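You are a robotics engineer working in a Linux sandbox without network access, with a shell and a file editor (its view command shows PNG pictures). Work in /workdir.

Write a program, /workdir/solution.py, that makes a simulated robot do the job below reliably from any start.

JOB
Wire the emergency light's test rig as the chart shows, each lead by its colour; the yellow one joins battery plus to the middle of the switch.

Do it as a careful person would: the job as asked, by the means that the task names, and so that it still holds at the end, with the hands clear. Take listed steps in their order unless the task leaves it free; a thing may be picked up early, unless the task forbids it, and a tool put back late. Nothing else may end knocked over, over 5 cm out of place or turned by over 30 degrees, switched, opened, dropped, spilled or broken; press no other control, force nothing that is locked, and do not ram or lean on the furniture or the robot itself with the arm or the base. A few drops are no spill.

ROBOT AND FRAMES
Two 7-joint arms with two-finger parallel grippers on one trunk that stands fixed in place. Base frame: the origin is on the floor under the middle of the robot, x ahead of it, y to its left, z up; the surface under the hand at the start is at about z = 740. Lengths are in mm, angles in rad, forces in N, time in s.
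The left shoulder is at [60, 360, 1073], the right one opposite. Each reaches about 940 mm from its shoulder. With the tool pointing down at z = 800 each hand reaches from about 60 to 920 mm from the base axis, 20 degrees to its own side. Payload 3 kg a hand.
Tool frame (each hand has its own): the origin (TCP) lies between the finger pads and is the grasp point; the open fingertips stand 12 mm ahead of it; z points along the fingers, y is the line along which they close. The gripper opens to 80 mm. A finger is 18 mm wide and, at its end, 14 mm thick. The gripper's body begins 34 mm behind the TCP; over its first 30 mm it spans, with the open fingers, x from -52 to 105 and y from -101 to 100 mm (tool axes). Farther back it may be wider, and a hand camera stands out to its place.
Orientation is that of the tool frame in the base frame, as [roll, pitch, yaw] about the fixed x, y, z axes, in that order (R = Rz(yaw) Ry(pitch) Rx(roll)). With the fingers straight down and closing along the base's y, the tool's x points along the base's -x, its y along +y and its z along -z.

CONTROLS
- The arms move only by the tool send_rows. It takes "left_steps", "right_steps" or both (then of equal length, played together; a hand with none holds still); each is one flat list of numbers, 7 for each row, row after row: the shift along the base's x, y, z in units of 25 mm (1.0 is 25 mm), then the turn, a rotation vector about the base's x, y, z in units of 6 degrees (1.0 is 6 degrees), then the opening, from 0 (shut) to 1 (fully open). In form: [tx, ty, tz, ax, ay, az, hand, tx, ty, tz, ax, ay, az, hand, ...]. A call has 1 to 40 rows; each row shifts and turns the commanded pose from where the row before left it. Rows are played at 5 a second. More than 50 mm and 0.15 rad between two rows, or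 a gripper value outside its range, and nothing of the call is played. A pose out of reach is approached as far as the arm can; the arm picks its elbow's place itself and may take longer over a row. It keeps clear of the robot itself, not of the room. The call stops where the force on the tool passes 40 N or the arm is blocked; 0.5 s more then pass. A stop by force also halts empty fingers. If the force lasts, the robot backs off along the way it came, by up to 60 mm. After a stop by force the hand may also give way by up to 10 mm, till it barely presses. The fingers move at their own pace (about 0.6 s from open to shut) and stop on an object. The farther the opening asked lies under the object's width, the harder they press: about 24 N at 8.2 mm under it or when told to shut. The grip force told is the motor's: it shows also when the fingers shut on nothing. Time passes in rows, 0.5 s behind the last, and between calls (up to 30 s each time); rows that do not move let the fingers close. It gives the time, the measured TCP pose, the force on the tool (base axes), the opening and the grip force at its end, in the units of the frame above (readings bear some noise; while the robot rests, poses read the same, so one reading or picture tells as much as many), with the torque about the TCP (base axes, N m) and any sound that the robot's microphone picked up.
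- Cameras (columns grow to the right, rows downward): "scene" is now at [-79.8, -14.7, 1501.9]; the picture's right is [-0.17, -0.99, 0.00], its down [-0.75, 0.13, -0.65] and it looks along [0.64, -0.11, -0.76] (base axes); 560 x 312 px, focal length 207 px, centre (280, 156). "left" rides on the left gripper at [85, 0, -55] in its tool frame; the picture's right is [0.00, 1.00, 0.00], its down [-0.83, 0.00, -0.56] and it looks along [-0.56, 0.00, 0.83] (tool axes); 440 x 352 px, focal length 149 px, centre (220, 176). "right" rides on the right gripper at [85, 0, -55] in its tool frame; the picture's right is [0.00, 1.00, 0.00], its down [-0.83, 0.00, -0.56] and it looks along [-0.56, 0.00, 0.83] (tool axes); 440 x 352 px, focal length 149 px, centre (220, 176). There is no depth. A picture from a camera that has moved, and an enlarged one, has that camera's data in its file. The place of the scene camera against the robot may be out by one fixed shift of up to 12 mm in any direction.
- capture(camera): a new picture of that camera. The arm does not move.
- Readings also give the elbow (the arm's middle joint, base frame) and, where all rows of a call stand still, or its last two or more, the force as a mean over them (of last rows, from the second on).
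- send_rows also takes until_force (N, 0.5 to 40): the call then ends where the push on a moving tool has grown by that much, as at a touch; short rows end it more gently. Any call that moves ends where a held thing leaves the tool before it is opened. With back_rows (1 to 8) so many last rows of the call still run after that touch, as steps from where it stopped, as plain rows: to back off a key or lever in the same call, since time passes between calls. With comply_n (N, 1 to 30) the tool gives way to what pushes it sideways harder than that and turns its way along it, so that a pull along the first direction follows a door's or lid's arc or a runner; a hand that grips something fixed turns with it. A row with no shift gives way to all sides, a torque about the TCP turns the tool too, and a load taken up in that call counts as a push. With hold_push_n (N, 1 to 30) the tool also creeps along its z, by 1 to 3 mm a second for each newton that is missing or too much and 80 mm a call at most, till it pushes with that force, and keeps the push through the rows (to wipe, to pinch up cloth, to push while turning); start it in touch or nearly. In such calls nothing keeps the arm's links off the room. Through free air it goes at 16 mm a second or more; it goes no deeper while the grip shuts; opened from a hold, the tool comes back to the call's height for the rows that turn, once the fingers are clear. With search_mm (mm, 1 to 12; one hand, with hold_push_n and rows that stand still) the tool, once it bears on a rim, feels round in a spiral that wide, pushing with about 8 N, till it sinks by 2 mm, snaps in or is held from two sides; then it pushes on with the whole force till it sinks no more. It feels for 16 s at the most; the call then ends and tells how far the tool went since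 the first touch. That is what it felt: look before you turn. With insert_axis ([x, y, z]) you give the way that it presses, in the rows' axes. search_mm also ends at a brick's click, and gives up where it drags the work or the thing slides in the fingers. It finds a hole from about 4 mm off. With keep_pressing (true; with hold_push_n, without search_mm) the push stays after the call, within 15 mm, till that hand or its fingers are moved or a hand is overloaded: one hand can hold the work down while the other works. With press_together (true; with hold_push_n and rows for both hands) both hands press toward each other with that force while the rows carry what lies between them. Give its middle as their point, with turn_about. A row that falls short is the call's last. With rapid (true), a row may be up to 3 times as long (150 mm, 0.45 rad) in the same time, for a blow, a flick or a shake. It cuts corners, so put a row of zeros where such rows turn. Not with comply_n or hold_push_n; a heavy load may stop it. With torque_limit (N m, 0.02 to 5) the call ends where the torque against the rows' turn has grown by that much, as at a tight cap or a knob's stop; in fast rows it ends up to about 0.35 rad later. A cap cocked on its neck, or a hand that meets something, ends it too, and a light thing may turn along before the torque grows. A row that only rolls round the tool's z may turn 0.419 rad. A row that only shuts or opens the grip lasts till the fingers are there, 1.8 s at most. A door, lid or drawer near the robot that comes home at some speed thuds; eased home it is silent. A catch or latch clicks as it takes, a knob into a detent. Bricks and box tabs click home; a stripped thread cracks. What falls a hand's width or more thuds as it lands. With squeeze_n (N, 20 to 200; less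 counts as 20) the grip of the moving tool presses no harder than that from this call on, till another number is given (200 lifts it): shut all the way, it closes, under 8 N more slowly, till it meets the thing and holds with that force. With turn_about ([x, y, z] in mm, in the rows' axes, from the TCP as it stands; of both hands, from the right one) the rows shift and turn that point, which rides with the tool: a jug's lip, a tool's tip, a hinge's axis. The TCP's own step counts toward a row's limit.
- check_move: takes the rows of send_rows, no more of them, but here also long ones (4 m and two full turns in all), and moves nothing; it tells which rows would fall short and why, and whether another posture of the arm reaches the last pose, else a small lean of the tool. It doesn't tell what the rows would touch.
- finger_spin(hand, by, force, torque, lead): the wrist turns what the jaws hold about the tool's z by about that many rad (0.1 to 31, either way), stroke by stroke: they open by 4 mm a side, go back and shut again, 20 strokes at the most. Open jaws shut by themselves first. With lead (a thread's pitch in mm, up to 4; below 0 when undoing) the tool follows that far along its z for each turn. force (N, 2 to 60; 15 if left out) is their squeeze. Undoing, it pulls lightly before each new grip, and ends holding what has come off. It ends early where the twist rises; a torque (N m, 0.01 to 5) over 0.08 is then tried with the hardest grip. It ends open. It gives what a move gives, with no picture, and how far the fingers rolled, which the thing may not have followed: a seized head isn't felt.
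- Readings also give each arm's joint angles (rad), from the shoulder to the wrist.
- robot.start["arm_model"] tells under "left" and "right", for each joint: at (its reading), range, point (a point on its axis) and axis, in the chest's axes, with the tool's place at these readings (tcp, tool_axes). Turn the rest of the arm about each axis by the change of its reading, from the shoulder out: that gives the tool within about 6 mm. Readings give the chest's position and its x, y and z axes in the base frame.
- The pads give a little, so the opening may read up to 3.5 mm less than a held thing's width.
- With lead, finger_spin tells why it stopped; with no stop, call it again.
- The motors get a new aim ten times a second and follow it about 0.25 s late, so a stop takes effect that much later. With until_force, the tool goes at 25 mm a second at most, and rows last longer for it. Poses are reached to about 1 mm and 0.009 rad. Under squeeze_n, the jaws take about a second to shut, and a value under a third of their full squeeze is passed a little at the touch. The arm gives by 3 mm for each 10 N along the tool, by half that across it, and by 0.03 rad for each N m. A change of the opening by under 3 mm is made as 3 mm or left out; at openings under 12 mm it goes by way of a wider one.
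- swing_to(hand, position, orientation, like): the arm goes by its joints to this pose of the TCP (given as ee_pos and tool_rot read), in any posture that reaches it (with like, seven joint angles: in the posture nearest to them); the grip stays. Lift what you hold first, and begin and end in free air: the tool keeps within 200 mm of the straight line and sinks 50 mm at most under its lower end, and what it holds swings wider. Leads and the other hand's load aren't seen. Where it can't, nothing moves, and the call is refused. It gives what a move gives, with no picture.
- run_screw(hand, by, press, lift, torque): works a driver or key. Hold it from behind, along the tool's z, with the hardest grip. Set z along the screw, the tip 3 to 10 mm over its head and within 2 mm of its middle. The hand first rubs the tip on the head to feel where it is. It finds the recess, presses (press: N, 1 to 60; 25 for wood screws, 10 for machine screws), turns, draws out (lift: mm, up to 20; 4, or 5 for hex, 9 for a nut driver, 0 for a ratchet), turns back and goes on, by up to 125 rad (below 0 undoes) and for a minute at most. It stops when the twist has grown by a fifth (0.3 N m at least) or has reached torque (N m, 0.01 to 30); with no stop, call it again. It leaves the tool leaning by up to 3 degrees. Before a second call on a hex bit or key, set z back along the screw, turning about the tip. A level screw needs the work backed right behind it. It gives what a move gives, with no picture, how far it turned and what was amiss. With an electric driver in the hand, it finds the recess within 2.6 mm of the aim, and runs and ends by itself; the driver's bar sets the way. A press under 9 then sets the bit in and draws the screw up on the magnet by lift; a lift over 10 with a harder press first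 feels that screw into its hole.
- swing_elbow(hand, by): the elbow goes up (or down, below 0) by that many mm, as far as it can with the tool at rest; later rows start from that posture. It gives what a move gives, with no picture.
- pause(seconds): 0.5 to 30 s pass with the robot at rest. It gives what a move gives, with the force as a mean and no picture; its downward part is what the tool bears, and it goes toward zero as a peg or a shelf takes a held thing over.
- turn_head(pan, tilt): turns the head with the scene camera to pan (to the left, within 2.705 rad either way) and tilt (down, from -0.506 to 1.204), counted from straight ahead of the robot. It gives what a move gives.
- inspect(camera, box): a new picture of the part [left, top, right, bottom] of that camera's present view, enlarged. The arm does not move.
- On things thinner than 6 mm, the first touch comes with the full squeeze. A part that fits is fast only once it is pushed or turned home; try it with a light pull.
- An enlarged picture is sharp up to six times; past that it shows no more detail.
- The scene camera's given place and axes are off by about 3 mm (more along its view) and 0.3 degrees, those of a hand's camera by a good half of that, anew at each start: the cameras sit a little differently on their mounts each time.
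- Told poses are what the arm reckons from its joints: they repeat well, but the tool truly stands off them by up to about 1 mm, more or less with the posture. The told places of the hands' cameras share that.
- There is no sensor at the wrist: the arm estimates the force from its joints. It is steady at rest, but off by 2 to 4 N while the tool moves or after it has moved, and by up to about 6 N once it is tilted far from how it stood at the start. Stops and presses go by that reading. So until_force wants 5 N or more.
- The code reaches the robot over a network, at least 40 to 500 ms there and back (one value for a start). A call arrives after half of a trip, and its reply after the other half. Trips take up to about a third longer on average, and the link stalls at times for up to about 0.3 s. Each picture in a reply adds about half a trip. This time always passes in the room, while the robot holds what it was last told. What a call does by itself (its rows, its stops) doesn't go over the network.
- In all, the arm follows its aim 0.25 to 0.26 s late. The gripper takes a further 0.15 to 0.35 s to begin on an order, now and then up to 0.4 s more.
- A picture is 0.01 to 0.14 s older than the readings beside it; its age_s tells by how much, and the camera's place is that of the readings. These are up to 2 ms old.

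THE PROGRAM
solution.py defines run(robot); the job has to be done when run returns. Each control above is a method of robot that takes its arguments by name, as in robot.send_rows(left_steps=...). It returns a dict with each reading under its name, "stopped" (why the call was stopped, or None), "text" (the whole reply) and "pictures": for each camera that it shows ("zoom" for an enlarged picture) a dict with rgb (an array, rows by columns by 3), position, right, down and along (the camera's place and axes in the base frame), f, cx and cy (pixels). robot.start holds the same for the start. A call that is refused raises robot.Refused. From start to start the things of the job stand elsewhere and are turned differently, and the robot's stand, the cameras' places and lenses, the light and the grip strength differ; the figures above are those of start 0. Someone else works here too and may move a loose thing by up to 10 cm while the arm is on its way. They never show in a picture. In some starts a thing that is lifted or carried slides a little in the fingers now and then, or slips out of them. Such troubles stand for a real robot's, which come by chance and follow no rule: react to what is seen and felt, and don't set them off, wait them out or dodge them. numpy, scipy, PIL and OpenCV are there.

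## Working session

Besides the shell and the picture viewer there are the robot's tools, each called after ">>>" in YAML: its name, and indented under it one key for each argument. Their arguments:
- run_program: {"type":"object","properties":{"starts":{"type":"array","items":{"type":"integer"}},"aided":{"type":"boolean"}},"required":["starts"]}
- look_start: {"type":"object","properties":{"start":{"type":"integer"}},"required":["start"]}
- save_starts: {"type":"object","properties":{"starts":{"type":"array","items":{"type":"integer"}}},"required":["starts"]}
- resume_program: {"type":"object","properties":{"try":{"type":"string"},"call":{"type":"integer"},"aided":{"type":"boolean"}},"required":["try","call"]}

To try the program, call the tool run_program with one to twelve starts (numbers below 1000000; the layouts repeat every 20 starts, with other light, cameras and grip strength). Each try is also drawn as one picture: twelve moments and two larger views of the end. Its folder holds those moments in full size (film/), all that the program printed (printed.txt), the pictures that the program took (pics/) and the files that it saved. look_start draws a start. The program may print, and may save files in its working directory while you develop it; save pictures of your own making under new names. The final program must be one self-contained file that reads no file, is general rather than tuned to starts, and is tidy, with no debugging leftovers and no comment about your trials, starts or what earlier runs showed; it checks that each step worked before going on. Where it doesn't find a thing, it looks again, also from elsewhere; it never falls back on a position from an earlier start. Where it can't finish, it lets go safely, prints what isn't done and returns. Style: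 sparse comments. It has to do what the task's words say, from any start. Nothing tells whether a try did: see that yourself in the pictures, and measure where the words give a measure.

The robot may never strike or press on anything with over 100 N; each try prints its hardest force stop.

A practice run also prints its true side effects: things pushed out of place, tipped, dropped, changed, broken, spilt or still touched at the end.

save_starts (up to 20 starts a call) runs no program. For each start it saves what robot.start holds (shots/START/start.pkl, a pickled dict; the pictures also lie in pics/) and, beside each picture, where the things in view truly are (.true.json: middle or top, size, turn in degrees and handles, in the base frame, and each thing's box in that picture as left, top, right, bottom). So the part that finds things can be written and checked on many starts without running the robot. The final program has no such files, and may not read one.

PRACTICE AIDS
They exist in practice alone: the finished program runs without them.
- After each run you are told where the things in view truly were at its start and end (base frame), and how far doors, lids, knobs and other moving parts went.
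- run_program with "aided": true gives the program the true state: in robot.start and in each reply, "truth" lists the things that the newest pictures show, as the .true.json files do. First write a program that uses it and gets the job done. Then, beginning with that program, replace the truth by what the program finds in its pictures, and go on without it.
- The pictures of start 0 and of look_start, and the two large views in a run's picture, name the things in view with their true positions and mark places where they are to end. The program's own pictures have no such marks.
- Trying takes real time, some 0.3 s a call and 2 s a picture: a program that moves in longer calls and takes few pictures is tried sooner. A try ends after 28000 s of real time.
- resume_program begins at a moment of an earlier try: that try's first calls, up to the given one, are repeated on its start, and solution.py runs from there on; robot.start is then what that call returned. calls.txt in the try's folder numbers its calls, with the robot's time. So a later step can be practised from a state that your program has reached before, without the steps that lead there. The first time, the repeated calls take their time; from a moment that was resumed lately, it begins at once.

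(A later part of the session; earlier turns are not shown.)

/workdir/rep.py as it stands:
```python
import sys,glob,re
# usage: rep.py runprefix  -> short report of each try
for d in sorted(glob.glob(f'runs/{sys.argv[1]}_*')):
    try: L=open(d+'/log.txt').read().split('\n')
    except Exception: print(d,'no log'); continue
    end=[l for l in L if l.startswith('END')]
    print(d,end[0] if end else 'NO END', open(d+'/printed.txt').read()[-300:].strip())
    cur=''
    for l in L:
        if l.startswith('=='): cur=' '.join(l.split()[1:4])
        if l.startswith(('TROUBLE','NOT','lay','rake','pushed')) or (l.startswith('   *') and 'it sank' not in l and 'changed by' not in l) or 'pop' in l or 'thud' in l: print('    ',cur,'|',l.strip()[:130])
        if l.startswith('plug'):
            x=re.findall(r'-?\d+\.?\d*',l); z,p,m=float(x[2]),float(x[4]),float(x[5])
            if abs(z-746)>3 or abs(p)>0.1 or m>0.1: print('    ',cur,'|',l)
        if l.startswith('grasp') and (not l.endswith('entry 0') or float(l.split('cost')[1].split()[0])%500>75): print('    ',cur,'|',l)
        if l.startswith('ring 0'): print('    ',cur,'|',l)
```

>>> run_program:
  starts: [33,34,35,36,37,38,39,43,44,48,49,52]

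```text
start 33: the program ran to its end; ended at 827 s after 451 calls; force stops 0; side effects: none; picture: runs/013_start33/film.png
truly, at the start (base frame, mm): white patch lead middle [347.0, 492.0, 742.0]; white plug middle [450.0, 455.0, 746.0], turned -122.0 degrees; white plug middle [425.0, 415.0, 746.0], turned -122.0 degrees; red patch lead middle [350.0, 327.0, 743.0]; red plug middle [421.0, 350.0, 746.0], turned -91.0 degrees; red plug middle [420.0, 302.0, 746.0], turned -91.0 degrees; black patch lead middle [405.0, 220.0, 743.0]; black plug middle [484.0, 233.0, 746.0], turned -98.0 degrees; black plug middle [477.0, 186.0, 746.0], turned -98.0 degrees; blue patch lead middle [314.0, 165.0, 743.0]; blue plug middle [385.0, 142.0, 746.0], turned -127.0 degrees; blue plug middle [356.0, 104.0, 746.0], turned -127.0 degrees; purple patch lead middle [403.0, 85.0, 743.0]; purple plug middle [475.0, 114.0, 746.0], turned -94.0 degrees; purple plug middle [471.0, 66.0, 746.0], turned -94.0 degrees; black patch lead middle [418.0, -94.0, 743.0]
truly, at the end (base frame, mm): white patch lead middle [371.0, 90.0, 751.0]; white plug middle [310.0, 245.0, 746.0], turned 6.0 degrees; white plug middle [523.0, 26.0, 776.0], turned -90.0 degrees; red patch lead middle [454.0, 303.0, 759.0]; red plug middle [523.0, 324.0, 775.0], turned -91.0 degrees; red plug middle [523.0, 279.0, 775.0], turned -92.0 degrees; black patch lead middle [492.0, 294.0, 790.0]; black plug middle [523.0, 246.0, 776.0], turned -90.0 degrees; black plug middle [523.0, 356.0, 776.0], turned 90.0 degrees; blue patch lead middle [453.0, 160.0, 770.0]; blue plug middle [523.0, 182.0, 776.0], turned -90.0 degrees; blue plug middle [523.0, 136.0, 776.0], turned -90.0 degrees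; purple patch lead middle [456.0, 25.0, 767.0]; purple plug middle [523.0, 72.0, 776.0], turned -90.0 degrees; purple plug middle [523.0, -6.0, 776.0], turned -90.0 degrees; black patch lead middle [453.0, -60.0, 771.0]
Not done: the white lead is not plugged into relay 87a.

start 34: the program ran to its end; ended at 590 s after 333 calls; force stops 0; side effects: none; picture: runs/013_start34/film.png
truly, at the start (base frame, mm): white patch lead middle [529.0, 286.0, 742.0]; white plug middle [633.0, 314.0, 746.0], turned -77.0 degrees; white plug middle [636.0, 270.0, 746.0], turned -89.0 degrees; red patch lead middle [543.0, 211.0, 743.0]; red plug middle [616.0, 228.0, 746.0], turned -93.0 degrees; red plug middle [611.0, 181.0, 746.0], turned -96.0 degrees; black patch lead middle [557.0, 95.0, 743.0]; black plug middle [624.0, 138.0, 746.0], turned -75.0 degrees; black plug middle [637.0, 92.0, 746.0], turned -75.0 degrees; blue patch lead middle [447.0, -4.0, 743.0]; blue plug middle [520.0, 13.0, 746.0], turned -95.0 degrees; blue plug middle [515.0, -35.0, 746.0], turned -95.0 degrees; purple patch lead middle [549.0, -44.0, 743.0]; purple plug middle [605.0, 10.0, 746.0], turned -82.0 degrees; purple plug middle [611.0, -38.0, 746.0], turned -82.0 degrees; black patch lead middle [455.0, -239.0, 743.0]
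truly, at the end (base frame, mm): white patch lead middle [586.0, -26.0, 764.0]; white plug middle [673.0, -124.0, 776.0], turned -90.0 degrees; white plug middle [673.0, 64.0, 775.0], turned 66.0 degrees; red patch lead middle [617.0, 174.0, 785.0]; red plug middle [673.0, 174.0, 776.0], turned -90.0 degrees; red plug middle [671.0, 129.0, 775.0], turned -91.0 degrees; black patch lead middle [599.0, 141.0, 753.0]; black plug middle [658.0, 223.0, 746.0], turned -45.0 degrees; black plug middle [673.0, 96.0, 776.0], turned -90.0 degrees; blue patch lead middle [603.0, 10.0, 770.0]; blue plug middle [673.0, 32.0, 776.0], turned -90.0 degrees; blue plug middle [673.0, -14.0, 776.0], turned -90.0 degrees; purple patch lead middle [613.0, -133.0, 760.0]; purple plug middle [673.0, -78.0, 776.0], turned -90.0 degrees; purple plug middle [673.0, -156.0, 776.0], turned -90.0 degrees; black patch lead middle [603.0, -212.0, 769.0]
Not done: the black lead is not plugged into 12 V -.

start 35: the program ran to its end; ended at 705 s after 423 calls; force stops 0; side effects: none; picture: runs/013_start35/film.png
truly, at the start (base frame, mm): white patch lead middle [390.0, 433.0, 742.0]; white plug middle [499.0, 431.0, 746.0], turned -104.0 degrees; white plug middle [488.0, 385.0, 746.0], turned -104.0 degrees; red patch lead middle [264.0, 220.0, 743.0]; red plug middle [318.0, 271.0, 746.0], turned -65.0 degrees; red plug middle [338.0, 228.0, 746.0], turned -65.0 degrees; black patch lead middle [408.0, 90.0, 743.0]; black plug middle [469.0, 142.0, 746.0], turned -67.0 degrees; black plug middle [488.0, 97.0, 746.0], turned -67.0 degrees; blue patch lead middle [348.0, 60.0, 744.0]; blue plug middle [419.0, 85.0, 746.0], turned -89.0 degrees; blue plug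 middle [419.0, 34.0, 746.0], turned -92.0 degrees; purple patch lead middle [277.0, -28.0, 743.0]; purple plug middle [341.0, 10.0, 746.0], turned -78.0 degrees; purple plug middle [352.0, -37.0, 746.0], turned -78.0 degrees; black patch lead middle [353.0, -145.0, 743.0]
truly, at the end (base frame, mm): white patch lead middle [369.0, 16.0, 751.0]; white plug middle [309.0, 160.0, 746.0], turned 3.0 degrees; white plug middle [523.0, -24.0, 776.0], turned -90.0 degrees; red patch lead middle [452.0, 250.0, 766.0]; red plug middle [523.0, 275.0, 775.0], turned -92.0 degrees; red plug middle [521.0, 227.0, 775.0], turned -88.0 degrees; black patch lead middle [492.0, 179.0, 769.0]; black plug middle [508.0, 261.0, 746.0], turned -159.0 degrees; black plug middle [523.0, 196.0, 777.0], turned 87.0 degrees; blue patch lead middle [454.0, 102.0, 768.0]; blue plug middle [523.0, 132.0, 776.0], turned -90.0 degrees; blue plug middle [523.0, 86.0, 776.0], turned -90.0 degrees; purple patch lead middle [455.0, -19.0, 767.0]; purple plug middle [523.0, 22.0, 777.0], turned -88.0 degrees; purple plug middle [523.0, -56.0, 776.0], turned -90.0 degrees; black patch lead middle [453.0, -112.0, 771.0]
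Not done: the black lead is not plugged into 12 V -.
Not done: the white lead is not plugged into relay 87a.

start 36: the program ran to its end; ended at 356 s after 225 calls; force stops 0; side effects: none; picture: runs/013_start36/film.png
truly, at the start (base frame, mm): white patch lead middle [402.0, 398.0, 742.0]; white plug middle [484.0, 470.0, 746.0], turned -61.0 degrees; white plug middle [507.0, 428.0, 746.0], turned -61.0 degrees; red patch lead middle [531.0, 391.0, 743.0]; red plug middle [586.0, 442.0, 746.0], turned -65.0 degrees; red plug middle [606.0, 399.0, 746.0], turned -65.0 degrees; black patch lead middle [478.0, 336.0, 743.0]; black plug middle [558.0, 330.0, 746.0], turned -112.0 degrees; black plug middle [540.0, 285.0, 746.0], turned -112.0 degrees; blue patch lead middle [500.0, 157.0, 743.0]; blue plug middle [575.0, 150.0, 746.0], turned -114.0 degrees; blue plug middle [555.0, 106.0, 746.0], turned -113.0 degrees; purple patch lead middle [419.0, 23.0, 743.0]; purple plug middle [480.0, 66.0, 746.0], turned -74.0 degrees; purple plug middle [494.0, 20.0, 746.0], turned -74.0 degrees; black patch lead middle [511.0, -95.0, 743.0]
truly, at the end (base frame, mm): white patch lead middle [529.0, 120.0, 759.0]; white plug middle [623.0, 214.0, 776.0], turned -90.0 degrees; white plug middle [623.0, 26.0, 776.0], turned -90.0 degrees; red patch lead middle [554.0, 301.0, 765.0]; red plug middle [623.0, 324.0, 776.0], turned -90.0 degrees; red plug middle [623.0, 278.0, 776.0], turned -90.0 degrees; black patch lead middle [552.0, 299.0, 763.0]; black plug middle [623.0, 355.0, 775.0], turned -90.0 degrees; black plug middle [623.0, 246.0, 776.0], turned -90.0 degrees; blue patch lead middle [553.0, 159.0, 769.0]; blue plug middle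 [623.0, 182.0, 776.0], turned -90.0 degrees; blue plug middle [623.0, 136.0, 776.0], turned -89.0 degrees; purple patch lead middle [555.0, 32.0, 767.0]; purple plug middle [623.0, 72.0, 776.0], turned -90.0 degrees; purple plug middle [623.0, -6.0, 776.0], turned -90.0 degrees; black patch lead middle [553.0, -61.0, 771.0]

start 37: the program ran to its end; ended at 461 s after 277 calls; force stops 0; side effects: none; picture: runs/013_start37/film.png
truly, at the start (base frame, mm): white patch lead middle [553.0, 389.0, 742.0]; white plug middle [656.0, 424.0, 746.0], turned -83.0 degrees; white plug middle [661.0, 377.0, 746.0], turned -83.0 degrees; red patch lead middle [520.0, 327.0, 743.0]; red plug middle [594.0, 333.0, 746.0], turned -105.0 degrees; red plug middle [582.0, 286.0, 746.0], turned -105.0 degrees; black patch lead middle [605.0, 175.0, 743.0]; black plug middle [661.0, 232.0, 746.0], turned -62.0 degrees; black plug middle [683.0, 190.0, 746.0], turned -62.0 degrees; blue patch lead middle [602.0, 73.0, 743.0]; blue plug middle [660.0, 120.0, 746.0], turned -71.0 degrees; blue plug middle [676.0, 74.0, 746.0], turned -71.0 degrees; purple patch lead middle [617.0, -31.0, 743.0]; purple plug middle [687.0, -5.0, 746.0], turned -89.0 degrees; purple plug middle [688.0, -53.0, 746.0], turned -89.0 degrees; black patch lead middle [531.0, -111.0, 743.0]
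truly, at the end (base frame, mm): white patch lead middle [629.0, 70.0, 759.0]; white plug middle [723.0, 164.0, 776.0], turned -90.0 degrees; white plug middle [723.0, -24.0, 776.0], turned -90.0 degrees; red patch lead middle [653.0, 251.0, 770.0]; red plug middle [723.0, 274.0, 776.0], turned -90.0 degrees; red plug middle [723.0, 228.0, 776.0], turned -90.0 degrees; black patch lead middle [652.0, 252.0, 768.0]; black plug middle [723.0, 306.0, 776.0], turned -90.0 degrees; black plug middle [723.0, 196.0, 776.0], turned -90.0 degrees; blue patch lead middle [653.0, 111.0, 770.0]; blue plug middle [723.0, 132.0, 776.0], turned -90.0 degrees; blue plug middle [723.0, 86.0, 776.0], turned -90.0 degrees; purple patch lead middle [655.0, -16.0, 765.0]; purple plug middle [723.0, 22.0, 776.0], turned -90.0 degrees; purple plug middle [723.0, -56.0, 776.0], turned -89.0 degrees; black patch lead middle [653.0, -110.0, 770.0]
Not done: the yellow lead is not plugged into battery +.

start 38: the program ran to its end; ended at 476 s after 239 calls; force stops 0; side effects: none; picture: runs/013_start38/film.png
truly, at the start (base frame, mm): white patch lead middle [376.0, 294.0, 742.0]; white plug middle [469.0, 349.0, 746.0], turned -72.0 degrees; white plug middle [484.0, 304.0, 746.0], turned -72.0 degrees; red plug middle [470.0, 258.0, 746.0], turned -113.0 degrees; red plug middle [451.0, 215.0, 746.0], turned -113.0 degrees; black patch lead middle [446.0, 174.0, 743.0]; black plug middle [526.0, 181.0, 746.0], turned -103.0 degrees; black plug middle [515.0, 134.0, 746.0], turned -102.0 degrees; blue plug middle [465.0, 58.0, 746.0], turned -113.0 degrees; blue plug middle [446.0, 14.0, 746.0], turned -113.0 degrees; purple plug middle [465.0, -44.0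, 746.0], turned -92.0 degrees; purple plug middle [462.0, -92.0, 746.0], turned -92.0 degrees; black patch lead middle [441.0, -217.0, 743.0]; black plug middle [503.0, -176.0, 746.0], turned -76.0 degrees; black plug middle [515.0, -222.0, 746.0], turned -75.0 degrees; yellow patch lead middle [436.0, -366.0, 742.0]
truly, at the end (base frame, mm): white patch lead middle [479.0, 20.0, 759.0]; white plug middle [573.0, 114.0, 776.0], turned -90.0 degrees; white plug middle [573.0, -74.0, 776.0], turned -90.0 degrees; red patch lead middle [508.0, 221.0, 767.0]; red plug middle [571.0, 225.0, 776.0], turned -92.0 degrees; red plug middle [572.0, 179.0, 777.0], turned -93.0 degrees; black patch lead middle [502.0, 200.0, 767.0]; black plug middle [573.0, 256.0, 776.0], turned -90.0 degrees; black plug middle [573.0, 146.0, 776.0], turned -90.0 degrees; blue patch lead middle [503.0, 61.0, 770.0]; blue plug middle [573.0, 82.0, 776.0], turned -90.0 degrees; blue plug middle [573.0, 36.0, 776.0], turned -90.0 degrees; purple patch lead middle [505.0, -65.0, 766.0]; purple plug middle [573.0, -28.0, 776.0], turned -90.0 degrees; purple plug middle [573.0, -106.0, 776.0], turned -90.0 degrees; black patch lead middle [503.0, -160.0, 771.0]

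start 39: the program ran to its end; ended at 521 s after 251 calls; force stops 1, the hardest at 40 N; side effects: none; picture: runs/013_start39/film.png
truly, at the start (base frame, mm): white patch lead middle [339.0, 276.0, 742.0]; white plug middle [427.0, 340.0, 746.0], turned -67.0 degrees; white plug middle [446.0, 296.0, 746.0], turned -67.0 degrees; red patch lead middle [320.0, 203.0, 743.0]; red plug middle [392.0, 223.0, 746.0], turned -93.0 degrees; red plug middle [390.0, 175.0, 746.0], turned -93.0 degrees; black patch lead middle [419.0, 144.0, 743.0]; black plug middle [502.0, 140.0, 746.0], turned -118.0 degrees; black plug middle [479.0, 98.0, 746.0], turned -118.0 degrees; blue patch lead middle [391.0, 41.0, 743.0]; blue plug middle [465.0, 31.0, 746.0], turned -116.0 degrees; blue plug middle [443.0, -12.0, 746.0], turned -116.0 degrees; purple patch lead middle [400.0, -126.0, 743.0]; purple plug middle [442.0, -64.0, 746.0], turned -53.0 degrees; purple plug middle [471.0, -102.0, 746.0], turned -53.0 degrees; black patch lead middle [365.0, -184.0, 743.0]
truly, at the end (base frame, mm): white patch lead middle [479.0, 22.0, 759.0]; white plug middle [573.0, 114.0, 776.0], turned -91.0 degrees; white plug middle [573.0, -74.0, 776.0], turned -90.0 degrees; red patch lead middle [538.0, 172.0, 778.0]; red plug middle [572.0, 223.0, 776.0], turned -85.0 degrees; red plug middle [571.0, 180.0, 775.0], turned 85.0 degrees; black patch lead middle [503.0, 195.0, 767.0]; black plug middle [573.0, 256.0, 776.0], turned -90.0 degrees; black plug middle [573.0, 146.0, 776.0], turned -88.0 degrees; blue patch lead middle [503.0, 60.0, 770.0]; blue plug middle [573.0, 82.0, 776.0], turned -90.0 degrees; blue plug middle [573.0, 36.0, 776.0], turned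 -90.0 degrees; purple patch lead middle [505.0, -65.0, 765.0]; purple plug middle [573.0, -28.0, 776.0], turned -90.0 degrees; purple plug middle [573.0, -106.0, 776.0], turned -90.0 degrees; black patch lead middle [503.0, -160.0, 770.0]

start 43: the program ran to its end; ended at 406 s after 246 calls; force stops 0; side effects: none; picture: runs/013_start43/film.png
truly, at the start (base frame, mm): white patch lead middle [398.0, 454.0, 742.0]; white plug middle [501.0, 416.0, 746.0], turned -123.0 degrees; white plug middle [475.0, 376.0, 746.0], turned -123.0 degrees; red patch lead middle [302.0, 357.0, 743.0]; red plug middle [376.0, 370.0, 746.0], turned -99.0 degrees; red plug middle [369.0, 323.0, 746.0], turned -99.0 degrees; black patch lead middle [359.0, 295.0, 743.0]; black plug middle [441.0, 288.0, 746.0], turned -119.0 degrees; black plug middle [418.0, 246.0, 746.0], turned -119.0 degrees; blue patch lead middle [385.0, 130.0, 743.0]; blue plug middle [446.0, 172.0, 746.0], turned -74.0 degrees; blue plug middle [460.0, 126.0, 746.0], turned -74.0 degrees; purple patch lead middle [400.0, 71.0, 743.0]; purple plug middle [475.0, 66.0, 746.0], turned -113.0 degrees; purple plug middle [456.0, 22.0, 746.0], turned -113.0 degrees; black patch lead middle [342.0, -100.0, 743.0]
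truly, at the end (base frame, mm): white patch lead middle [442.0, 140.0, 760.0]; white plug middle [523.0, 26.0, 776.0], turned -90.0 degrees; white plug middle [523.0, 214.0, 776.0], turned -90.0 degrees; red patch lead middle [460.0, 313.0, 779.0]; red plug middle [523.0, 278.0, 776.0], turned -90.0 degrees; red plug middle [523.0, 324.0, 776.0], turned -89.0 degrees; black patch lead middle [453.0, 298.0, 764.0]; black plug middle [523.0, 356.0, 776.0], turned -90.0 degrees; black plug middle [523.0, 246.0, 776.0], turned -90.0 degrees; blue patch lead middle [453.0, 161.0, 771.0]; blue plug middle [523.0, 182.0, 776.0], turned -90.0 degrees; blue plug middle [523.0, 136.0, 776.0], turned -90.0 degrees; purple patch lead middle [456.0, 34.0, 762.0]; purple plug middle [523.0, 72.0, 776.0], turned -90.0 degrees; purple plug middle [523.0, -6.0, 776.0], turned -90.0 degrees; black patch lead middle [453.0, -61.0, 770.0]

start 44: the program ran to its end; ended at 403 s after 241 calls; force stops 0; side effects: none; picture: runs/013_start44/film.png
truly, at the start (base frame, mm): white patch lead middle [510.0, 269.0, 742.0]; white plug middle [617.0, 252.0, 746.0], turned -112.0 degrees; white plug middle [599.0, 207.0, 746.0], turned -112.0 degrees; red patch lead middle [480.0, 142.0, 743.0]; red plug middle [554.0, 152.0, 746.0], turned -101.0 degrees; red plug middle [545.0, 105.0, 746.0], turned -101.0 degrees; black patch lead middle [451.0, 12.0, 743.0]; black plug middle [525.0, 41.0, 746.0], turned -87.0 degrees; black plug middle [528.0, -7.0, 746.0], turned -87.0 degrees; blue patch lead middle [560.0, -85.0, 743.0]; blue plug middle [601.0, -23.0, 746.0], turned -52.0 degrees; blue plug middle [631.0, -61.0, 746.0], turned -52.0 degrees; purple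 patch lead middle [495.0, -219.0, 743.0]; purple plug middle [547.0, -165.0, 746.0], turned -62.0 degrees; purple plug middle [569.0, -207.0, 746.0], turned -62.0 degrees; black patch lead middle [470.0, -309.0, 743.0]
truly, at the end (base frame, mm): white patch lead middle [596.0, -71.0, 770.0]; white plug middle [673.0, -174.0, 776.0], turned -90.0 degrees; white plug middle [673.0, 14.0, 776.0], turned 91.0 degrees; red patch lead middle [603.0, 101.0, 770.0]; red plug middle [673.0, 124.0, 776.0], turned -89.0 degrees; red plug middle [673.0, 78.0, 776.0], turned -90.0 degrees; black patch lead middle [602.0, 102.0, 766.0]; black plug middle [673.0, 156.0, 776.0], turned -90.0 degrees; black plug middle [673.0, 46.0, 776.0], turned -90.0 degrees; blue patch lead middle [603.0, -41.0, 770.0]; blue plug middle [673.0, -18.0, 776.0], turned -90.0 degrees; blue plug middle [673.0, -64.0, 776.0], turned -90.0 degrees; purple patch lead middle [604.0, -166.0, 769.0]; purple plug middle [673.0, -128.0, 776.0], turned -90.0 degrees; purple plug middle [673.0, -206.0, 776.0], turned -91.0 degrees; black patch lead middle [603.0, -260.0, 770.0]

start 48: the program ran to its end; ended at 363 s after 231 calls; force stops 0; side effects: none; picture: runs/013_start48/film.png
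truly, at the start (base frame, mm): white patch lead middle [434.0, 354.0, 742.0]; white plug middle [521.0, 410.0, 746.0], turned -60.0 degrees; white plug middle [545.0, 369.0, 746.0], turned -60.0 degrees; red patch lead middle [295.0, 282.0, 743.0]; red plug middle [362.0, 315.0, 746.0], turned -83.0 degrees; red plug middle [368.0, 267.0, 746.0], turned -83.0 degrees; black patch lead middle [367.0, 224.0, 743.0]; black plug middle [441.0, 255.0, 746.0], turned -85.0 degrees; black plug middle [445.0, 207.0, 746.0], turned -85.0 degrees; blue patch lead middle [346.0, 86.0, 743.0]; blue plug middle [415.0, 114.0, 746.0], turned -86.0 degrees; blue plug middle [418.0, 66.0, 746.0], turned -86.0 degrees; purple patch lead middle [402.0, 22.0, 743.0]; purple plug middle [477.0, 19.0, 746.0], turned -111.0 degrees; purple plug middle [459.0, -26.0, 746.0], turned -111.0 degrees; black patch lead middle [395.0, -95.0, 743.0]
truly, at the end (base frame, mm): white patch lead middle [446.0, 61.0, 768.0]; white plug middle [523.0, -24.0, 776.0], turned -90.0 degrees; white plug middle [523.0, 164.0, 776.0], turned 90.0 degrees; red patch lead middle [453.0, 249.0, 770.0]; red plug middle [523.0, 274.0, 776.0], turned -90.0 degrees; red plug middle [523.0, 228.0, 776.0], turned -90.0 degrees; black patch lead middle [452.0, 252.0, 767.0]; black plug middle [523.0, 306.0, 776.0], turned -90.0 degrees; black plug middle [523.0, 196.0, 776.0], turned -90.0 degrees; blue patch lead middle [453.0, 109.0, 771.0]; blue plug middle [523.0, 132.0, 776.0], turned -90.0 degrees; blue plug middle [523.0, 86.0, 776.0], turned -90.0 degrees; purple patch lead middle [454.0, -18.0, 770.0]; purple plug middle [523.0, 22.0, 776.0], turned -89.0 degrees; purple plug middle [523.0, -56.0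, 776.0], turned -90.0 degrees; black patch lead middle [453.0, -111.0, 767.0]

start 49: the program ran to its end; ended at 1135 s after 640 calls; force stops 3, the hardest at 43 N; side effects: wr coil a on the floor; wr coil b on the floor; picture: runs/013_start49/film.png
truly, at the start (base frame, mm): white patch lead middle [569.0, 308.0, 743.0]; white plug middle [655.0, 375.0, 746.0], turned -65.0 degrees; white plug middle [676.0, 332.0, 746.0], turned -65.0 degrees; red patch lead middle [565.0, 265.0, 743.0]; red plug middle [637.0, 283.0, 746.0], turned -94.0 degrees; red plug middle [633.0, 235.0, 746.0], turned -94.0 degrees; black patch lead middle [537.0, 123.0, 743.0]; black plug middle [613.0, 148.0, 746.0], turned -90.0 degrees; black plug middle [613.0, 100.0, 746.0], turned -89.0 degrees; blue patch lead middle [517.0, 50.0, 743.0]; blue plug middle [592.0, 42.0, 746.0], turned -115.0 degrees; blue plug middle [571.0, -2.0, 746.0], turned -115.0 degrees; purple patch lead middle [551.0, -62.0, 743.0]; purple plug middle [625.0, -53.0, 746.0], turned -102.0 degrees; purple plug middle [615.0, -100.0, 746.0], turned -102.0 degrees; black patch lead middle [425.0, -130.0, 743.0]
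truly, at the end (base frame, mm): white patch lead middle [622.0, 5.0, 770.0]; white plug middle [673.0, 114.0, 776.0], turned 89.0 degrees; white plug middle [673.0, -74.0, 776.0], turned -90.0 degrees; red patch lead middle [606.0, 197.0, 757.0]; red plug middle [673.0, 224.0, 775.0], turned -92.0 degrees; red plug middle [673.0, 179.0, 775.0], turned -92.0 degrees; black patch lead middle [512.0, 266.0, 3.0]; black plug middle [493.0, 175.0, 6.0], turned 124.0 degrees; black plug middle [412.0, 318.0, 6.0], turned 82.0 degrees; blue patch lead middle [605.0, 54.0, 790.0]; blue plug middle [673.0, 81.0, 777.0], turned -88.0 degrees; blue plug middle [673.0, 36.0, 776.0], turned -90.0 degrees; purple patch lead middle [460.0, -55.0, 747.0]; purple plug middle [520.0, -53.0, 746.0], turned -85.0 degrees; purple plug middle [506.0, -28.0, 750.0], turned 96.0 degrees; black patch lead middle [603.0, -161.0, 769.0]
Not done: the black lead is not plugged into 12 V -.
Not done: the black lead is not plugged into relay 85.
Not done: the purple lead is not plugged into switch I.
Not done: the purple lead is not plugged into lamp B+.
Not done: the yellow lead is not plugged into switch MID.

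start 52: the program did not end by itself; ended at 12 s after 12 calls; force stops 0; side effects: none; picture: runs/013_start52/film.png
truly, at the start (base frame, mm): white patch lead middle [390.0, 233.0, 742.0]; white plug middle [473.0, 304.0, 746.0], turned -63.0 degrees; white plug middle [495.0, 261.0, 746.0], turned -63.0 degrees; red patch lead middle [515.0, 122.0, 743.0]; red plug middle [574.0, 166.0, 746.0], turned -70.0 degrees; red plug middle [590.0, 121.0, 746.0], turned -70.0 degrees; black patch lead middle [457.0, 20.0, 745.0]; black plug middle [507.0, 83.0, 746.0], turned -55.0 degrees; black plug middle [534.0, 43.0, 746.0], turned -55.0 degrees; blue patch lead middle [455.0, -33.0, 744.0]; blue plug middle [524.0, -8.0, 747.0], turned -90.0 degrees; blue plug middle [527.0, -56.0, 746.0], turned -88.0 degrees; purple patch lead middle [393.0, -110.0, 743.0]; purple plug middle [464.0, -87.0, 746.0], turned -91.0 degrees; purple plug middle [464.0, -135.0, 746.0], turned -91.0 degrees; black patch lead middle [508.0, -213.0, 743.0]
truly, at the end (base frame, mm): white patch lead middle [390.0, 233.0, 742.0]; white plug middle [473.0, 304.0, 746.0], turned -63.0 degrees; white plug middle [495.0, 261.0, 746.0], turned -63.0 degrees; red patch lead middle [515.0, 122.0, 743.0]; red plug middle [574.0, 166.0, 746.0], turned -70.0 degrees; red plug middle [590.0, 121.0, 746.0], turned -70.0 degrees; black patch lead middle [457.0, 20.0, 745.0]; black plug middle [507.0, 83.0, 746.0], turned -55.0 degrees; black plug middle [534.0, 43.0, 746.0], turned -55.0 degrees; blue patch lead middle [455.0, -33.0, 744.0]; blue plug middle [524.0, -8.0, 747.0], turned -90.0 degrees; blue plug middle [527.0, -56.0, 746.0], turned -88.0 degrees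; purple patch lead middle [393.0, -110.0, 743.0]; purple plug middle [464.0, -87.0, 746.0], turned -91.0 degrees; purple plug middle [464.0, -135.0, 746.0], turned -91.0 degrees; black patch lead middle [508.0, -213.0, 743.0]
solution.py:498: UserWarning: Graph has negative weights: dijkstra will give inaccurate results if the graph contains negative cycles. Consider johnson or bellman_ford.
  total, before = dijkstra(csr_matrix((toll[a] + toll[b], (a, b)), (toll.size,) * 2), False, nodes, True)
terminate called after throwing an instance of 'std::bad_alloc'
  what():  std::bad_alloc
```

```bash
cd /workdir && python - <<'EOF'
s=open('rep.py').read()
s=s.replace("('TROUBLE','NOT','lay','rake','pushed')","('TROUBLE','NOT','lay','rake','pushed','felt True','draw')").replace("'it sank' not in l and","'it sank' not in l and 'snap' not in l and")
s=s.replace("if l.startswith('=='): cur=' '.join(l.split()[1:4])","if l.startswith('=='): cur=' '.join(l.split()[1:4]); n+=1\n        if n>lim: break\n        if l.startswith('options') and l.endswith('True'): print('     crossed',l)").replace("cur=''","cur=''; n=0; lim=int(sys.argv[2]) if len(sys.argv)>2 else 99").replace("[:130]","[:90]").replace("open(d+'/printed.txt').read()[-300:].strip()","''")
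open('rep.py','w').write(s)
EOF
python rep.py 013 15 | cut -c1-150 | uniq
```

```text
runs/013_start33 END 13 [0, 3, 0, 0, 0, 7, 0] 
     156.3 black 0 | pushed [-236.56    9.86] -5.7 [-22.7  -1.2  -7.8]
     156.3 black 0 | felt True [-236.46    8.96] -3.9 [27.95  7.8 ] 10.6 [-2.4  0.1  0.8]
     156.3 black 0 | pushed [-236.46    8.86] -3.9 [-2.8 -0.7 -0.6]
     156.3 black 0 | felt True [-237.06    8.36] 1.1 [27.95  7.8 ] 10.6 [-5.2 -2.3  1.4]
     156.3 black 0 | pushed [-237.46    8.26] 1.9 [-4.7 -1.7  2.7]
     156.3 black 0 | felt True [-237.16    8.46] 6.2 [27.95  7.8 ] 10.6 [-11.1   2.3   1.2]
     156.3 black 0 | pushed [-236.76    8.36] 6.3 [-4.5 -1.9  1.2]
     156.3 black 0 | lay down [-240.  140.] 0.0
     156.3 black 0 | TROUBLE the plug did not go into 12 V -
     338.2 white 4 | plug [-123.34  230.16] 748.72 yaw 1.59 pitch 0.13 misfit 0.04
     338.2 white 4 | grasp left [307.3 233.7 756.2] 1.34 rev False direct True cost 91.98 op 28.0 entry 36
     338.2 white 4 | TROUBLE the fingers did not get hold of a plug alone
     354.6 white 4 | plug [-123.42  230.29] 749.41 yaw 1.58 pitch 0.13 misfit 0.04
     354.6 white 4 | grasp left [307.1  236.75 756.2 ] 1.33 rev False direct True cost 105.13 op 28.0 entry 24
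     354.6 white 4 | TROUBLE the fingers did not get hold of a plug alone
     378.8 white 4 | plug [-123.47  230.45] 750.46 yaw 1.58 pitch 0.11 misfit 0.04
     378.8 white 4 | grasp left [306.83 244.74 756.2 ] 1.33 rev False direct True cost 123.27 op 28.0 entry 36
     378.8 white 4 | TROUBLE the fingers did not get hold of a plug alone
runs/013_start34 END 13 [1, 7, 0, 0, 0, 1, 0] 
     172.9 red 2 | grasp left [608.03 180.05 754.2 ] -0.11 rev False direct True cost 40.11 op 24.0 entry -24
     222.8 black 3 | draw back
     251.8 black 0 | grasp left [625.55 148.48 754.2 ] 0.36 rev False direct True cost 63.29 op 24.0 entry -36
     251.8 black 0 | draw back
     251.8 black 0 | * 280.6 pop, pop None
     293.3 red 1 | grasp left [602.02 193.2  756.2 ] 0.59 rev False direct True cost 120.63 op 23.0 entry -12
     293.3 red 1 | TROUBLE the fingers did not get hold of a plug alone
     311.7 black 0 | rake -251.38 20
     354.4 black 0 | rake -251.82 20
     371.6 black 0 | rake -249.88 20
runs/013_start35 END 12 [0, 7, 3, 0, 0, 7, 0] 
     133.0 blue 5 | plug [-149.53   71.24] 750.82 yaw 0.55 pitch -0.3 misfit 0.05
     133.0 blue 5 | grasp left [465.31 217.84 757.71] 0.55 rev False direct False cost 537.45 op 24.0 entry -24
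     133.0 blue 5 | draw back
     133.0 blue 5 | * 145.6 pop None
     133.0 blue 5 | lay down [-70. 160.] -0.0
     133.0 blue 5 | * 147.7 pop None
     164.1 blue 5 | plug [-69.95 134.34] 751.36 yaw 0.44 pitch -0.37 misfit 0.03
     164.1 blue 5 | lay down [-120.  130.] -0.0
     164.1 blue 5 | * 182.3 thud None
     234.1 blue 5 | grasp left [425.62 184.7  756.2 ] 0.58 rev False direct True cost 59.75 op 28.0 entry -36
     234.1 blue 5 | TROUBLE the fingers did not get hold of a plug alone
     288.9 red 1 | plug [-221.45  197.5 ] 744.98 yaw 2.18 pitch 0.13 misfit 0.01
     314.6 black 3 | plug [-71.79  60.11] 746.0 yaw -1.33 pitch 0.0 misfit 0.14
     314.6 black 3 | rake -85.38 39.48
runs/013_start36 END 14 [0, 0, 0, 0, 0, 0, 0] 
     111.7 black 3 | plug [-166.18   97.9 ] 742.31 yaw -0.38 pitch 0.02 misfit 0.04
     226.1 purple 8 | draw back
runs/013_start37 END 13 [0, 0, 0, 0, 0, 0, 7] 
     89.0 blue 6 | draw back
     191.9 black 3 | plug [-133.15   51.12] 742.98 yaw -0.64 pitch 0.06 misfit 0.06
     216.0 red 2 | draw back
     268.3 yellow 7 | lay down [ 50. 180.] 0.0
     349.6 yellow 7 | plug [ 49.67 157.03] 749.61 yaw -0.68 pitch -0.34 misfit 0.02
     349.6 yellow 7 | draw back
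     349.6 yellow 7 | lay down [ 50. 210.] 0.0
     373.3 yellow 13 | plug [ 53.84 199.91] 753.21 yaw 0.08 pitch -0.45 misfit 0.01
     373.3 yellow 13 | lay down [230. 200.] 0.0
runs/013_start38 END 14 [0, 1, 0, 0, 0, 0, 0] 
     106.8 purple 10 | draw back
     167.1 blue 6 | draw back
     crossed options [28.25 58.61] leading 1 crossed True
     365.0 white 4 | NOT FOUND [Lead(colour='black', sockets=(0, 3), span=180)]
     409.2 black 3 | grasp left [511.87 135.3  754.2 ] -0.22 rev False direct True cost 34.47 op 24.0 entry -12
     409.2 black 3 | draw back
     440.3 black 0 | grasp left [530.68 194.5  754.2 ] 0.22 rev False direct True cost 55.12 op 24.0 entry -36
     440.3 black 0 | draw back
runs/013_start39 END 14 [1, 0, 0, 0, 0, 0, 1] 
     239.0 blue 6 | draw back
     272.2 red 2 | grasp left [415.92 213.2  756.2 ] 0.3 rev False direct True cost 99.12 op 19.0 entry 24
     272.2 red 2 | TROUBLE the fingers did not get hold of a plug alone
     296.5 yellow 7 | * 310.3 None stopped in row 3 (right hand): the force on the tool passed its limit at 40 N
     296.5 yellow 7 | TROUBLE the fingers did not get hold of a plug alone
     348.6 white 4 | grasp right [344.77 142.38 756.2 ] 1.58 rev False direct True cost 69.4 op 24.0 entry -24
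runs/013_start43 END 14 [1, 0, 0, 0, 0, 0, 0] 
     crossed options [27.94 29.77] leading 1 crossed True
     90.8 blue 6 | draw back
     185.4 black 3 | plug [-127.92  107.82] 742.21 yaw -1.24 pitch 0.02 misfit 0.05
     185.4 black 3 | draw back
     248.3 white 4 | grasp left [320.94 253.27 756.2 ] 1.28 rev False direct True cost 59.28 op 19.0 entry -24
     248.3 white 4 | ring 0 -94.0
     299.6 red 2 | plug [-181.86  116.08] 753.95 yaw -2.66 pitch -0.5 misfit 0.01
     299.6 red 2 | lay down [-130.  150.] 0.0
     330.0 red 2 | draw back
runs/013_start44 END 14 [0, 0, 0, 0, 0, 1, 0] 
     211.2 black 0 | draw back
     322.4 white 9 | lay down [ 60. 190.] -0.0
runs/013_start48 END 14 [0, 0, 0, 0, 0, 0, 0] 
     127.2 blue 6 | draw back
     195.8 red 2 | draw back
     221.5 red 1 | draw back
runs/013_start49 END 9 [1, 7, 0, 7, 0, 1, 7] 
     crossed options [44.65 32.71] leading 1 crossed True
     42.0 red 1 | pushed [-204.09    9.44] -0.8 [-3.7 -1.   1.5]
     42.0 red 1 | felt True [-203.89    9.54] -0.7 [24.06 10.4 ] 10.6 [-1.1  0.3 -1.2]
     42.0 red 1 | pushed [-203.89    9.54] -0.7 [-5.7  0.5  1.5]
     42.0 red 1 | felt True [-203.99    9.54] -0.3 [24.06 10.4 ] 10.6 [-2.1 -0.2  1.3]
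     42.0 red 1 | pushed [-203.99    9.54] -0.3 [-2.4  0.   1.1]
     42.0 red 1 | felt True [-203.79    9.54] -0.4 [24.06 10.4 ] 10.6 [-0.4 -0.2  1.3]
     42.0 red 1 | pushed [-203.79    9.54] -0.4 [-3.  -0.4  1.4]
     42.0 red 1 | lay down [-270.  110.] -0.0
     42.0 red 1 | TROUBLE the plug did not go into 12 V +
     158.8 purple 10 | plug [119.67  71.3 ] 749.54 yaw -0.65 pitch -0.04 misfit 0.02
     207.0 black 11 | draw back
     207.0 black 11 | * 226.0 None stopped in row 4 (right hand): the force on the tool passed its limit at 43 N
     207.0 black 11 | felt True [155.91  40.94] -3.0 [23.86 10.2 ] 10.6 [-8.6  2.9  3.2]
     207.0 black 11 | * 265.4 pop stopped in row 5 (right hand): it sank and bears again, or is held from two si
     207.0 black 11 | felt True [150.91  23.34] 5.7 [23.86 10.2 ] 10.6 [-3.6  2.4  0.6]
     207.0 black 11 | * 267.9 pop None
     207.0 black 11 | felt True [157.81  12.24] 0.5 [23.86 10.2 ] 10.6 [-3.  -0.4  1.8]
     317.8 blue 6 | plug [ 22.63 106.19] 742.33 yaw -1.18 pitch 0.05 misfit 0.03
     341.8 black 0 | grasp left [610.15 149.03 756.2 ] -0.24 rev False direct True cost 55.97 op 28.0 entry 24
     341.8 black 0 | draw back
     369.9 black 3 | plug [-117.48  126.9 ] 742.86 yaw -1.35 pitch -0.02 misfit 0.05
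     369.9 black 3 | draw back
     394.9 white 9 | * 405.7 None stopped in row 4 (left hand): the force on the tool passed its limit at 40 N 
     394.9 white 9 | TROUBLE the fingers did not get hold of a plug alone
     463.1 purple 10 | plug [24.03 55.17] 746.0 yaw -2.1 pitch 0.0 misfit 0.2
     463.1 purple 10 | rake -3.59 20
runs/013_start52 NO END 
```

```bash
cd /workdir && python seq.py 013_start33 4 0.9 100 400
```

```text
Traceback (most recent call last):
  File "/workdir/seq.py", line 17, in <module>
    h=max(i.shape[0] for i in items);w=max(i.shape[1] for i in items)
ValueError: max() iterable argument is empty
```

View /workdir/pics/m.png

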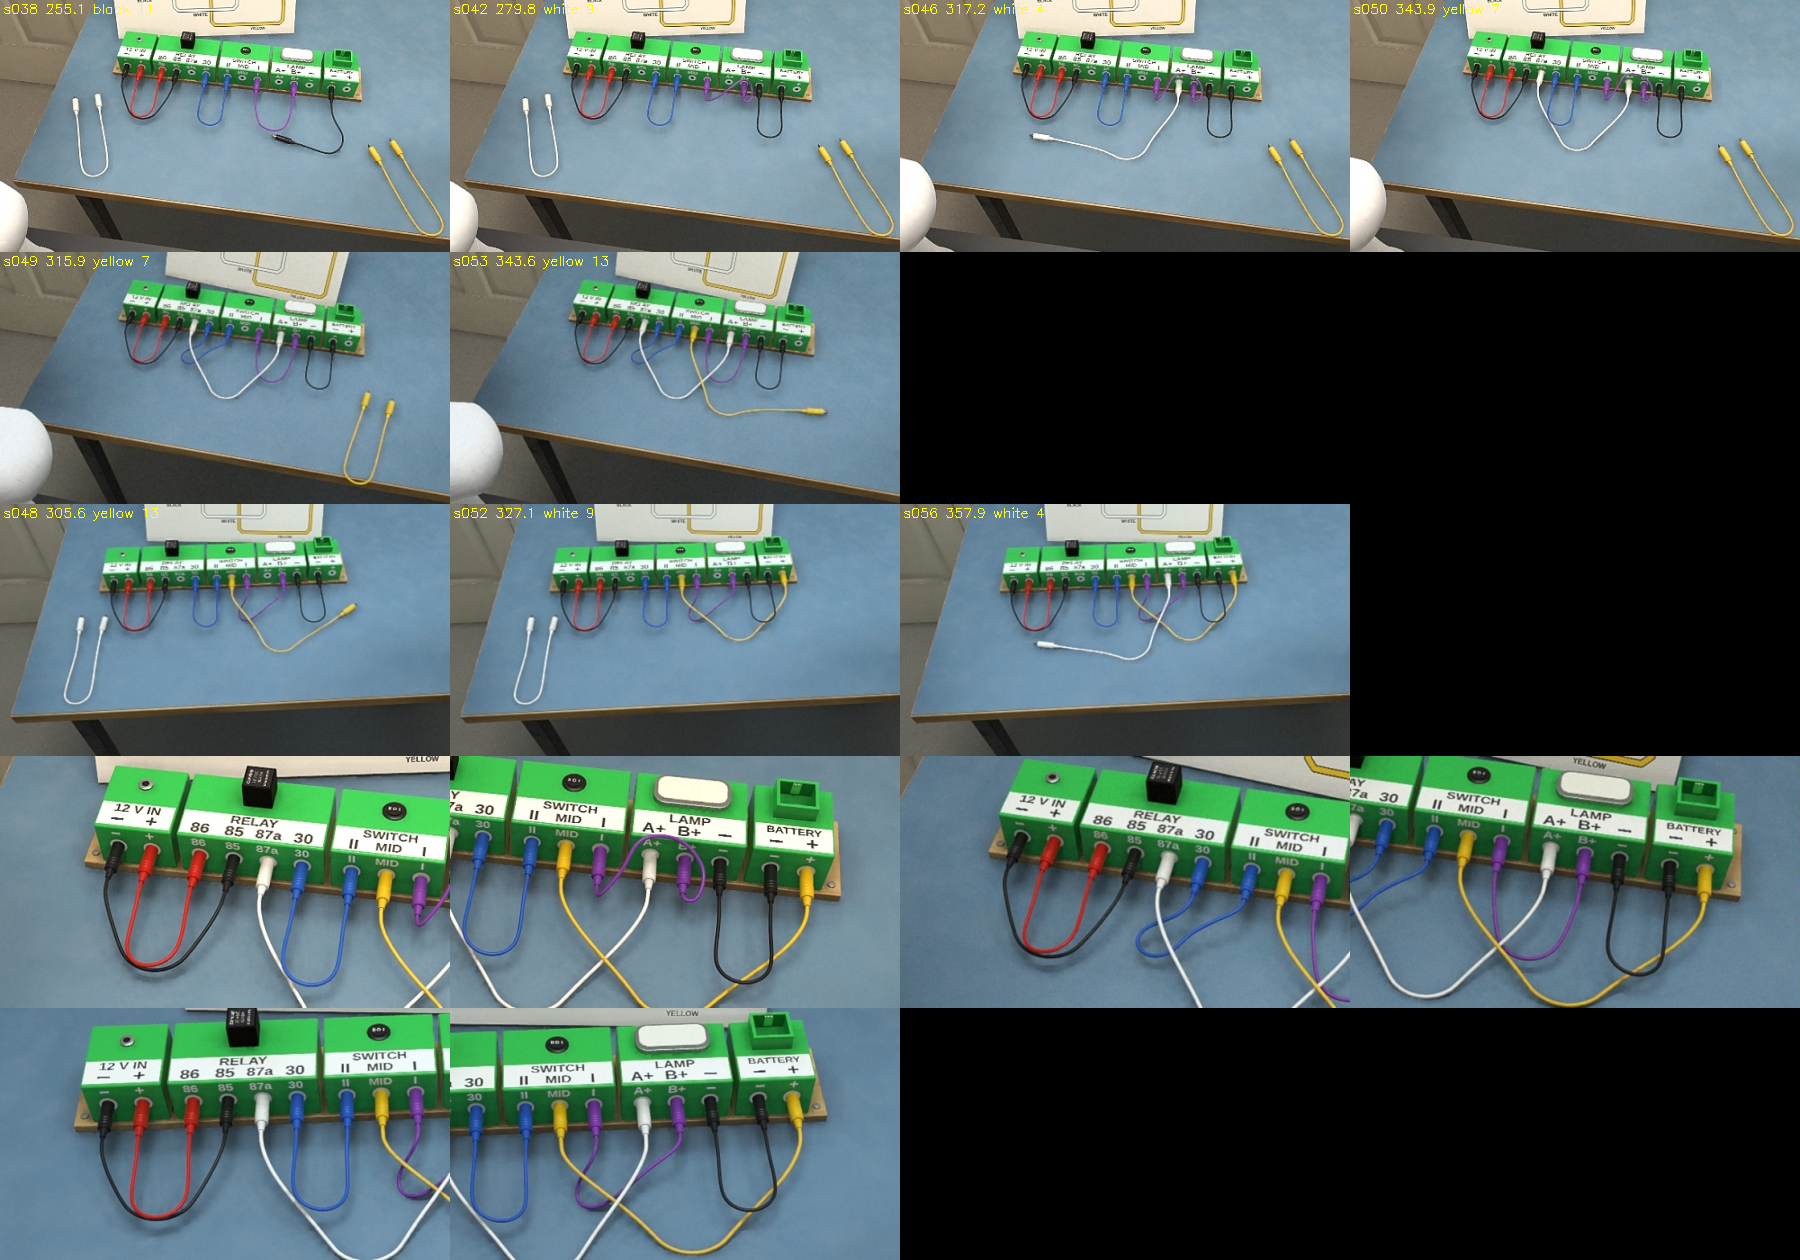

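```bash
cd /workdir && grep -A22 "== 156.3" runs/013_start33/log.txt | cut -c1-170; grep -A14 "== 338.2" runs/013_start33/log.txt | cut -c1-170;  grep -A14 "== 42.0" runs/013_start49/log.txt | cut -c1-170; grep -A12 "== 394.9" runs/013_start49/log.txt | cut -c1-170; grep -A12 "== 296.5" runs/013_start39/log.txt | cut -c1-170
```

```text
== 156.3 black 0 [-113.04   55.57] yaw -0.13
  pic s026
  pic s027
plug [-114.09   54.19] 744.55 yaw -0.13 pitch 0.0 misfit 0.05
grasp left [480.15 234.98 754.2 ] -0.13 rev False direct True cost 23.86 op 24.0 entry 0
down [480.1 235.1 753.8] [-0.6 -0.3 -1.4] 23.5
shut [480.2 235.  753.8] [-0.5 -0.3 -1.4] 10.6
  pic s028
ring [-236.18   -0.55] -236.0
felt False [-236.67   23.26] -4.8 [27.95  7.8 ] 10.6 [-23.1  -1.2  -4.7]
pushed [-236.56    9.86] -5.7 [-22.7  -1.2  -7.8]
  pic s029
   * 192.4 None stopped in row 5 (left hand): it sank and bears again, or is held from two sides; the commanded pose is now th 
felt True [-236.46    8.96] -3.9 [27.95  7.8 ] 10.6 [-2.4  0.1  0.8]
   * 194.7 None stopped in row 8 (left hand): the force on the tool changed by as much as was asked; the commanded pose now li 
pushed [-236.46    8.86] -3.9 [-2.8 -0.7 -0.6]
  pic s030
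felt True [-237.06    8.36] 1.1 [27.95  7.8 ] 10.6 [-5.2 -2.3  1.4]
   * 218.7 None stopped in row 9 (left hand): the force on the tool changed by as much as was asked; the commanded pose now li 
pushed [-237.46    8.26] 1.9 [-4.7 -1.7  2.7]
  pic s031
felt True [-237.16    8.46] 6.2 [27.95  7.8 ] 10.6 [-11.1   2.3   1.2]
   * 241.0 None stopped in row 9 (left hand): the force on the tool changed by as much as was asked; the commanded pose now li 
== 338.2 white 4 [-126.51  229.1 ] yaw 1.53
  pic s046
  pic s047
plug [-123.34  230.16] 748.72 yaw 1.59 pitch 0.13 misfit 0.04
grasp left [307.3 233.7 756.2] 1.34 rev False direct True cost 91.98 op 28.0 entry 36
down [313.  312.5 874.9] [-2.1 -0.6 -1.2] 27.7
TROUBLE the fingers did not get hold of a plug alone
posture [  73.8   98.  1268. ] [ -64.   350.9 1375. ] [-63.9, 350.8, 1375.0]
  pic s048
options [235.49] leading 0 crossed False
== 354.6 white 4 [-126.51  229.13] yaw 1.53
  pic s049
  pic s050
plug [-123.42  230.29] 749.41 yaw 1.58 pitch 0.13 misfit 0.04
grasp left [307.1  236.75 756.2 ] 1.33 rev False direct True cost 105.13 op 28.0 entry 24
== 42.0 red 1 [-261.09  214.94] yaw 2.04
  pic s006
  pic s007
plug [-259.23  213.99] 745.8 yaw 2.06 pitch 0.07 misfit 0.03
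grasp left [474.07 280.72 756.2 ] 1.81 rev False direct True cost 44.73 op 28.0 entry 0
down [473.7 280.6 756.1] [0.7 0.2 1.2] 27.7
shut [473.8 280.5 756.4] [0.9 0.  1.8] 10.6
  pic s008
ring [-204.1    -0.03] -204.0
felt False [-203.89   11.94] -0.8 [24.06 10.4 ] 10.6 [-7.1 -2.3 -0.4]
   * 64.6 None stopped in row 10 (left hand): the force on the tool changed by as much as was asked; the commanded pose now l 
pushed [-204.09    9.44] -0.8 [-3.7 -1.   1.5]
  pic s009
   * 75.2 None stopped in row 5 (left hand): it sank and bears again, or is held from two sides; the commanded pose is now th 
felt True [-203.89    9.54] -0.7 [24.06 10.4 ] 10.6 [-1.1  0.3 -1.2]
== 394.9 white 9 [-350.28   33.47] yaw 0.52
  pic s057
  pic s058
plug [-349.72   34.24] 747.1 yaw 0.52 pitch -0.0 misfit 0.02
grasp left [648.23 366.84 754.2 ] 0.52 rev False direct True cost 40.57 op 24.0 entry 0
   * 405.7 None stopped in row 4 (left hand): the force on the tool passed its limit at 40 N (the readings are from after the  
down [647.7 367.1 758.8] [ 0.6 -0.2  0.2] 23.8
TROUBLE the fingers did not get hold of a plug alone
posture [ -75.8  455.2 1354.2] [ -68.9  372.  1372.9] [-66.9, 371.0, 1374.0]
  pic s059
options [36.38 81.49] leading 0 crossed False
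== 411.6 yellow 7 [279.4 152.4] yaw -0.56
  pic s060
== 296.5 yellow 7 [342.69 -28.01] yaw -0.09
  pic s037
  pic s038
plug [342.01 -26.34] 746.21 yaw -0.09 pitch 0.01 misfit 0.01
grasp right [ 609.16 -320.7   754.2 ] 0.41 rev False direct True cost 64.56 op 32.0 entry 0
   * 310.3 None stopped in row 3 (right hand): the force on the tool passed its limit at 40 N (the readings are from after the 
down [ 609.4 -321.2  765.5] [-0.5  0.3 -1.3] 31.6
TROUBLE the fingers did not get hold of a plug alone
  pic s039
options [79.22 34.22] leading 1 crossed False
== 313.6 white 9 [-275.35  142.84] yaw 0.4
  pic s040
  pic s041
```

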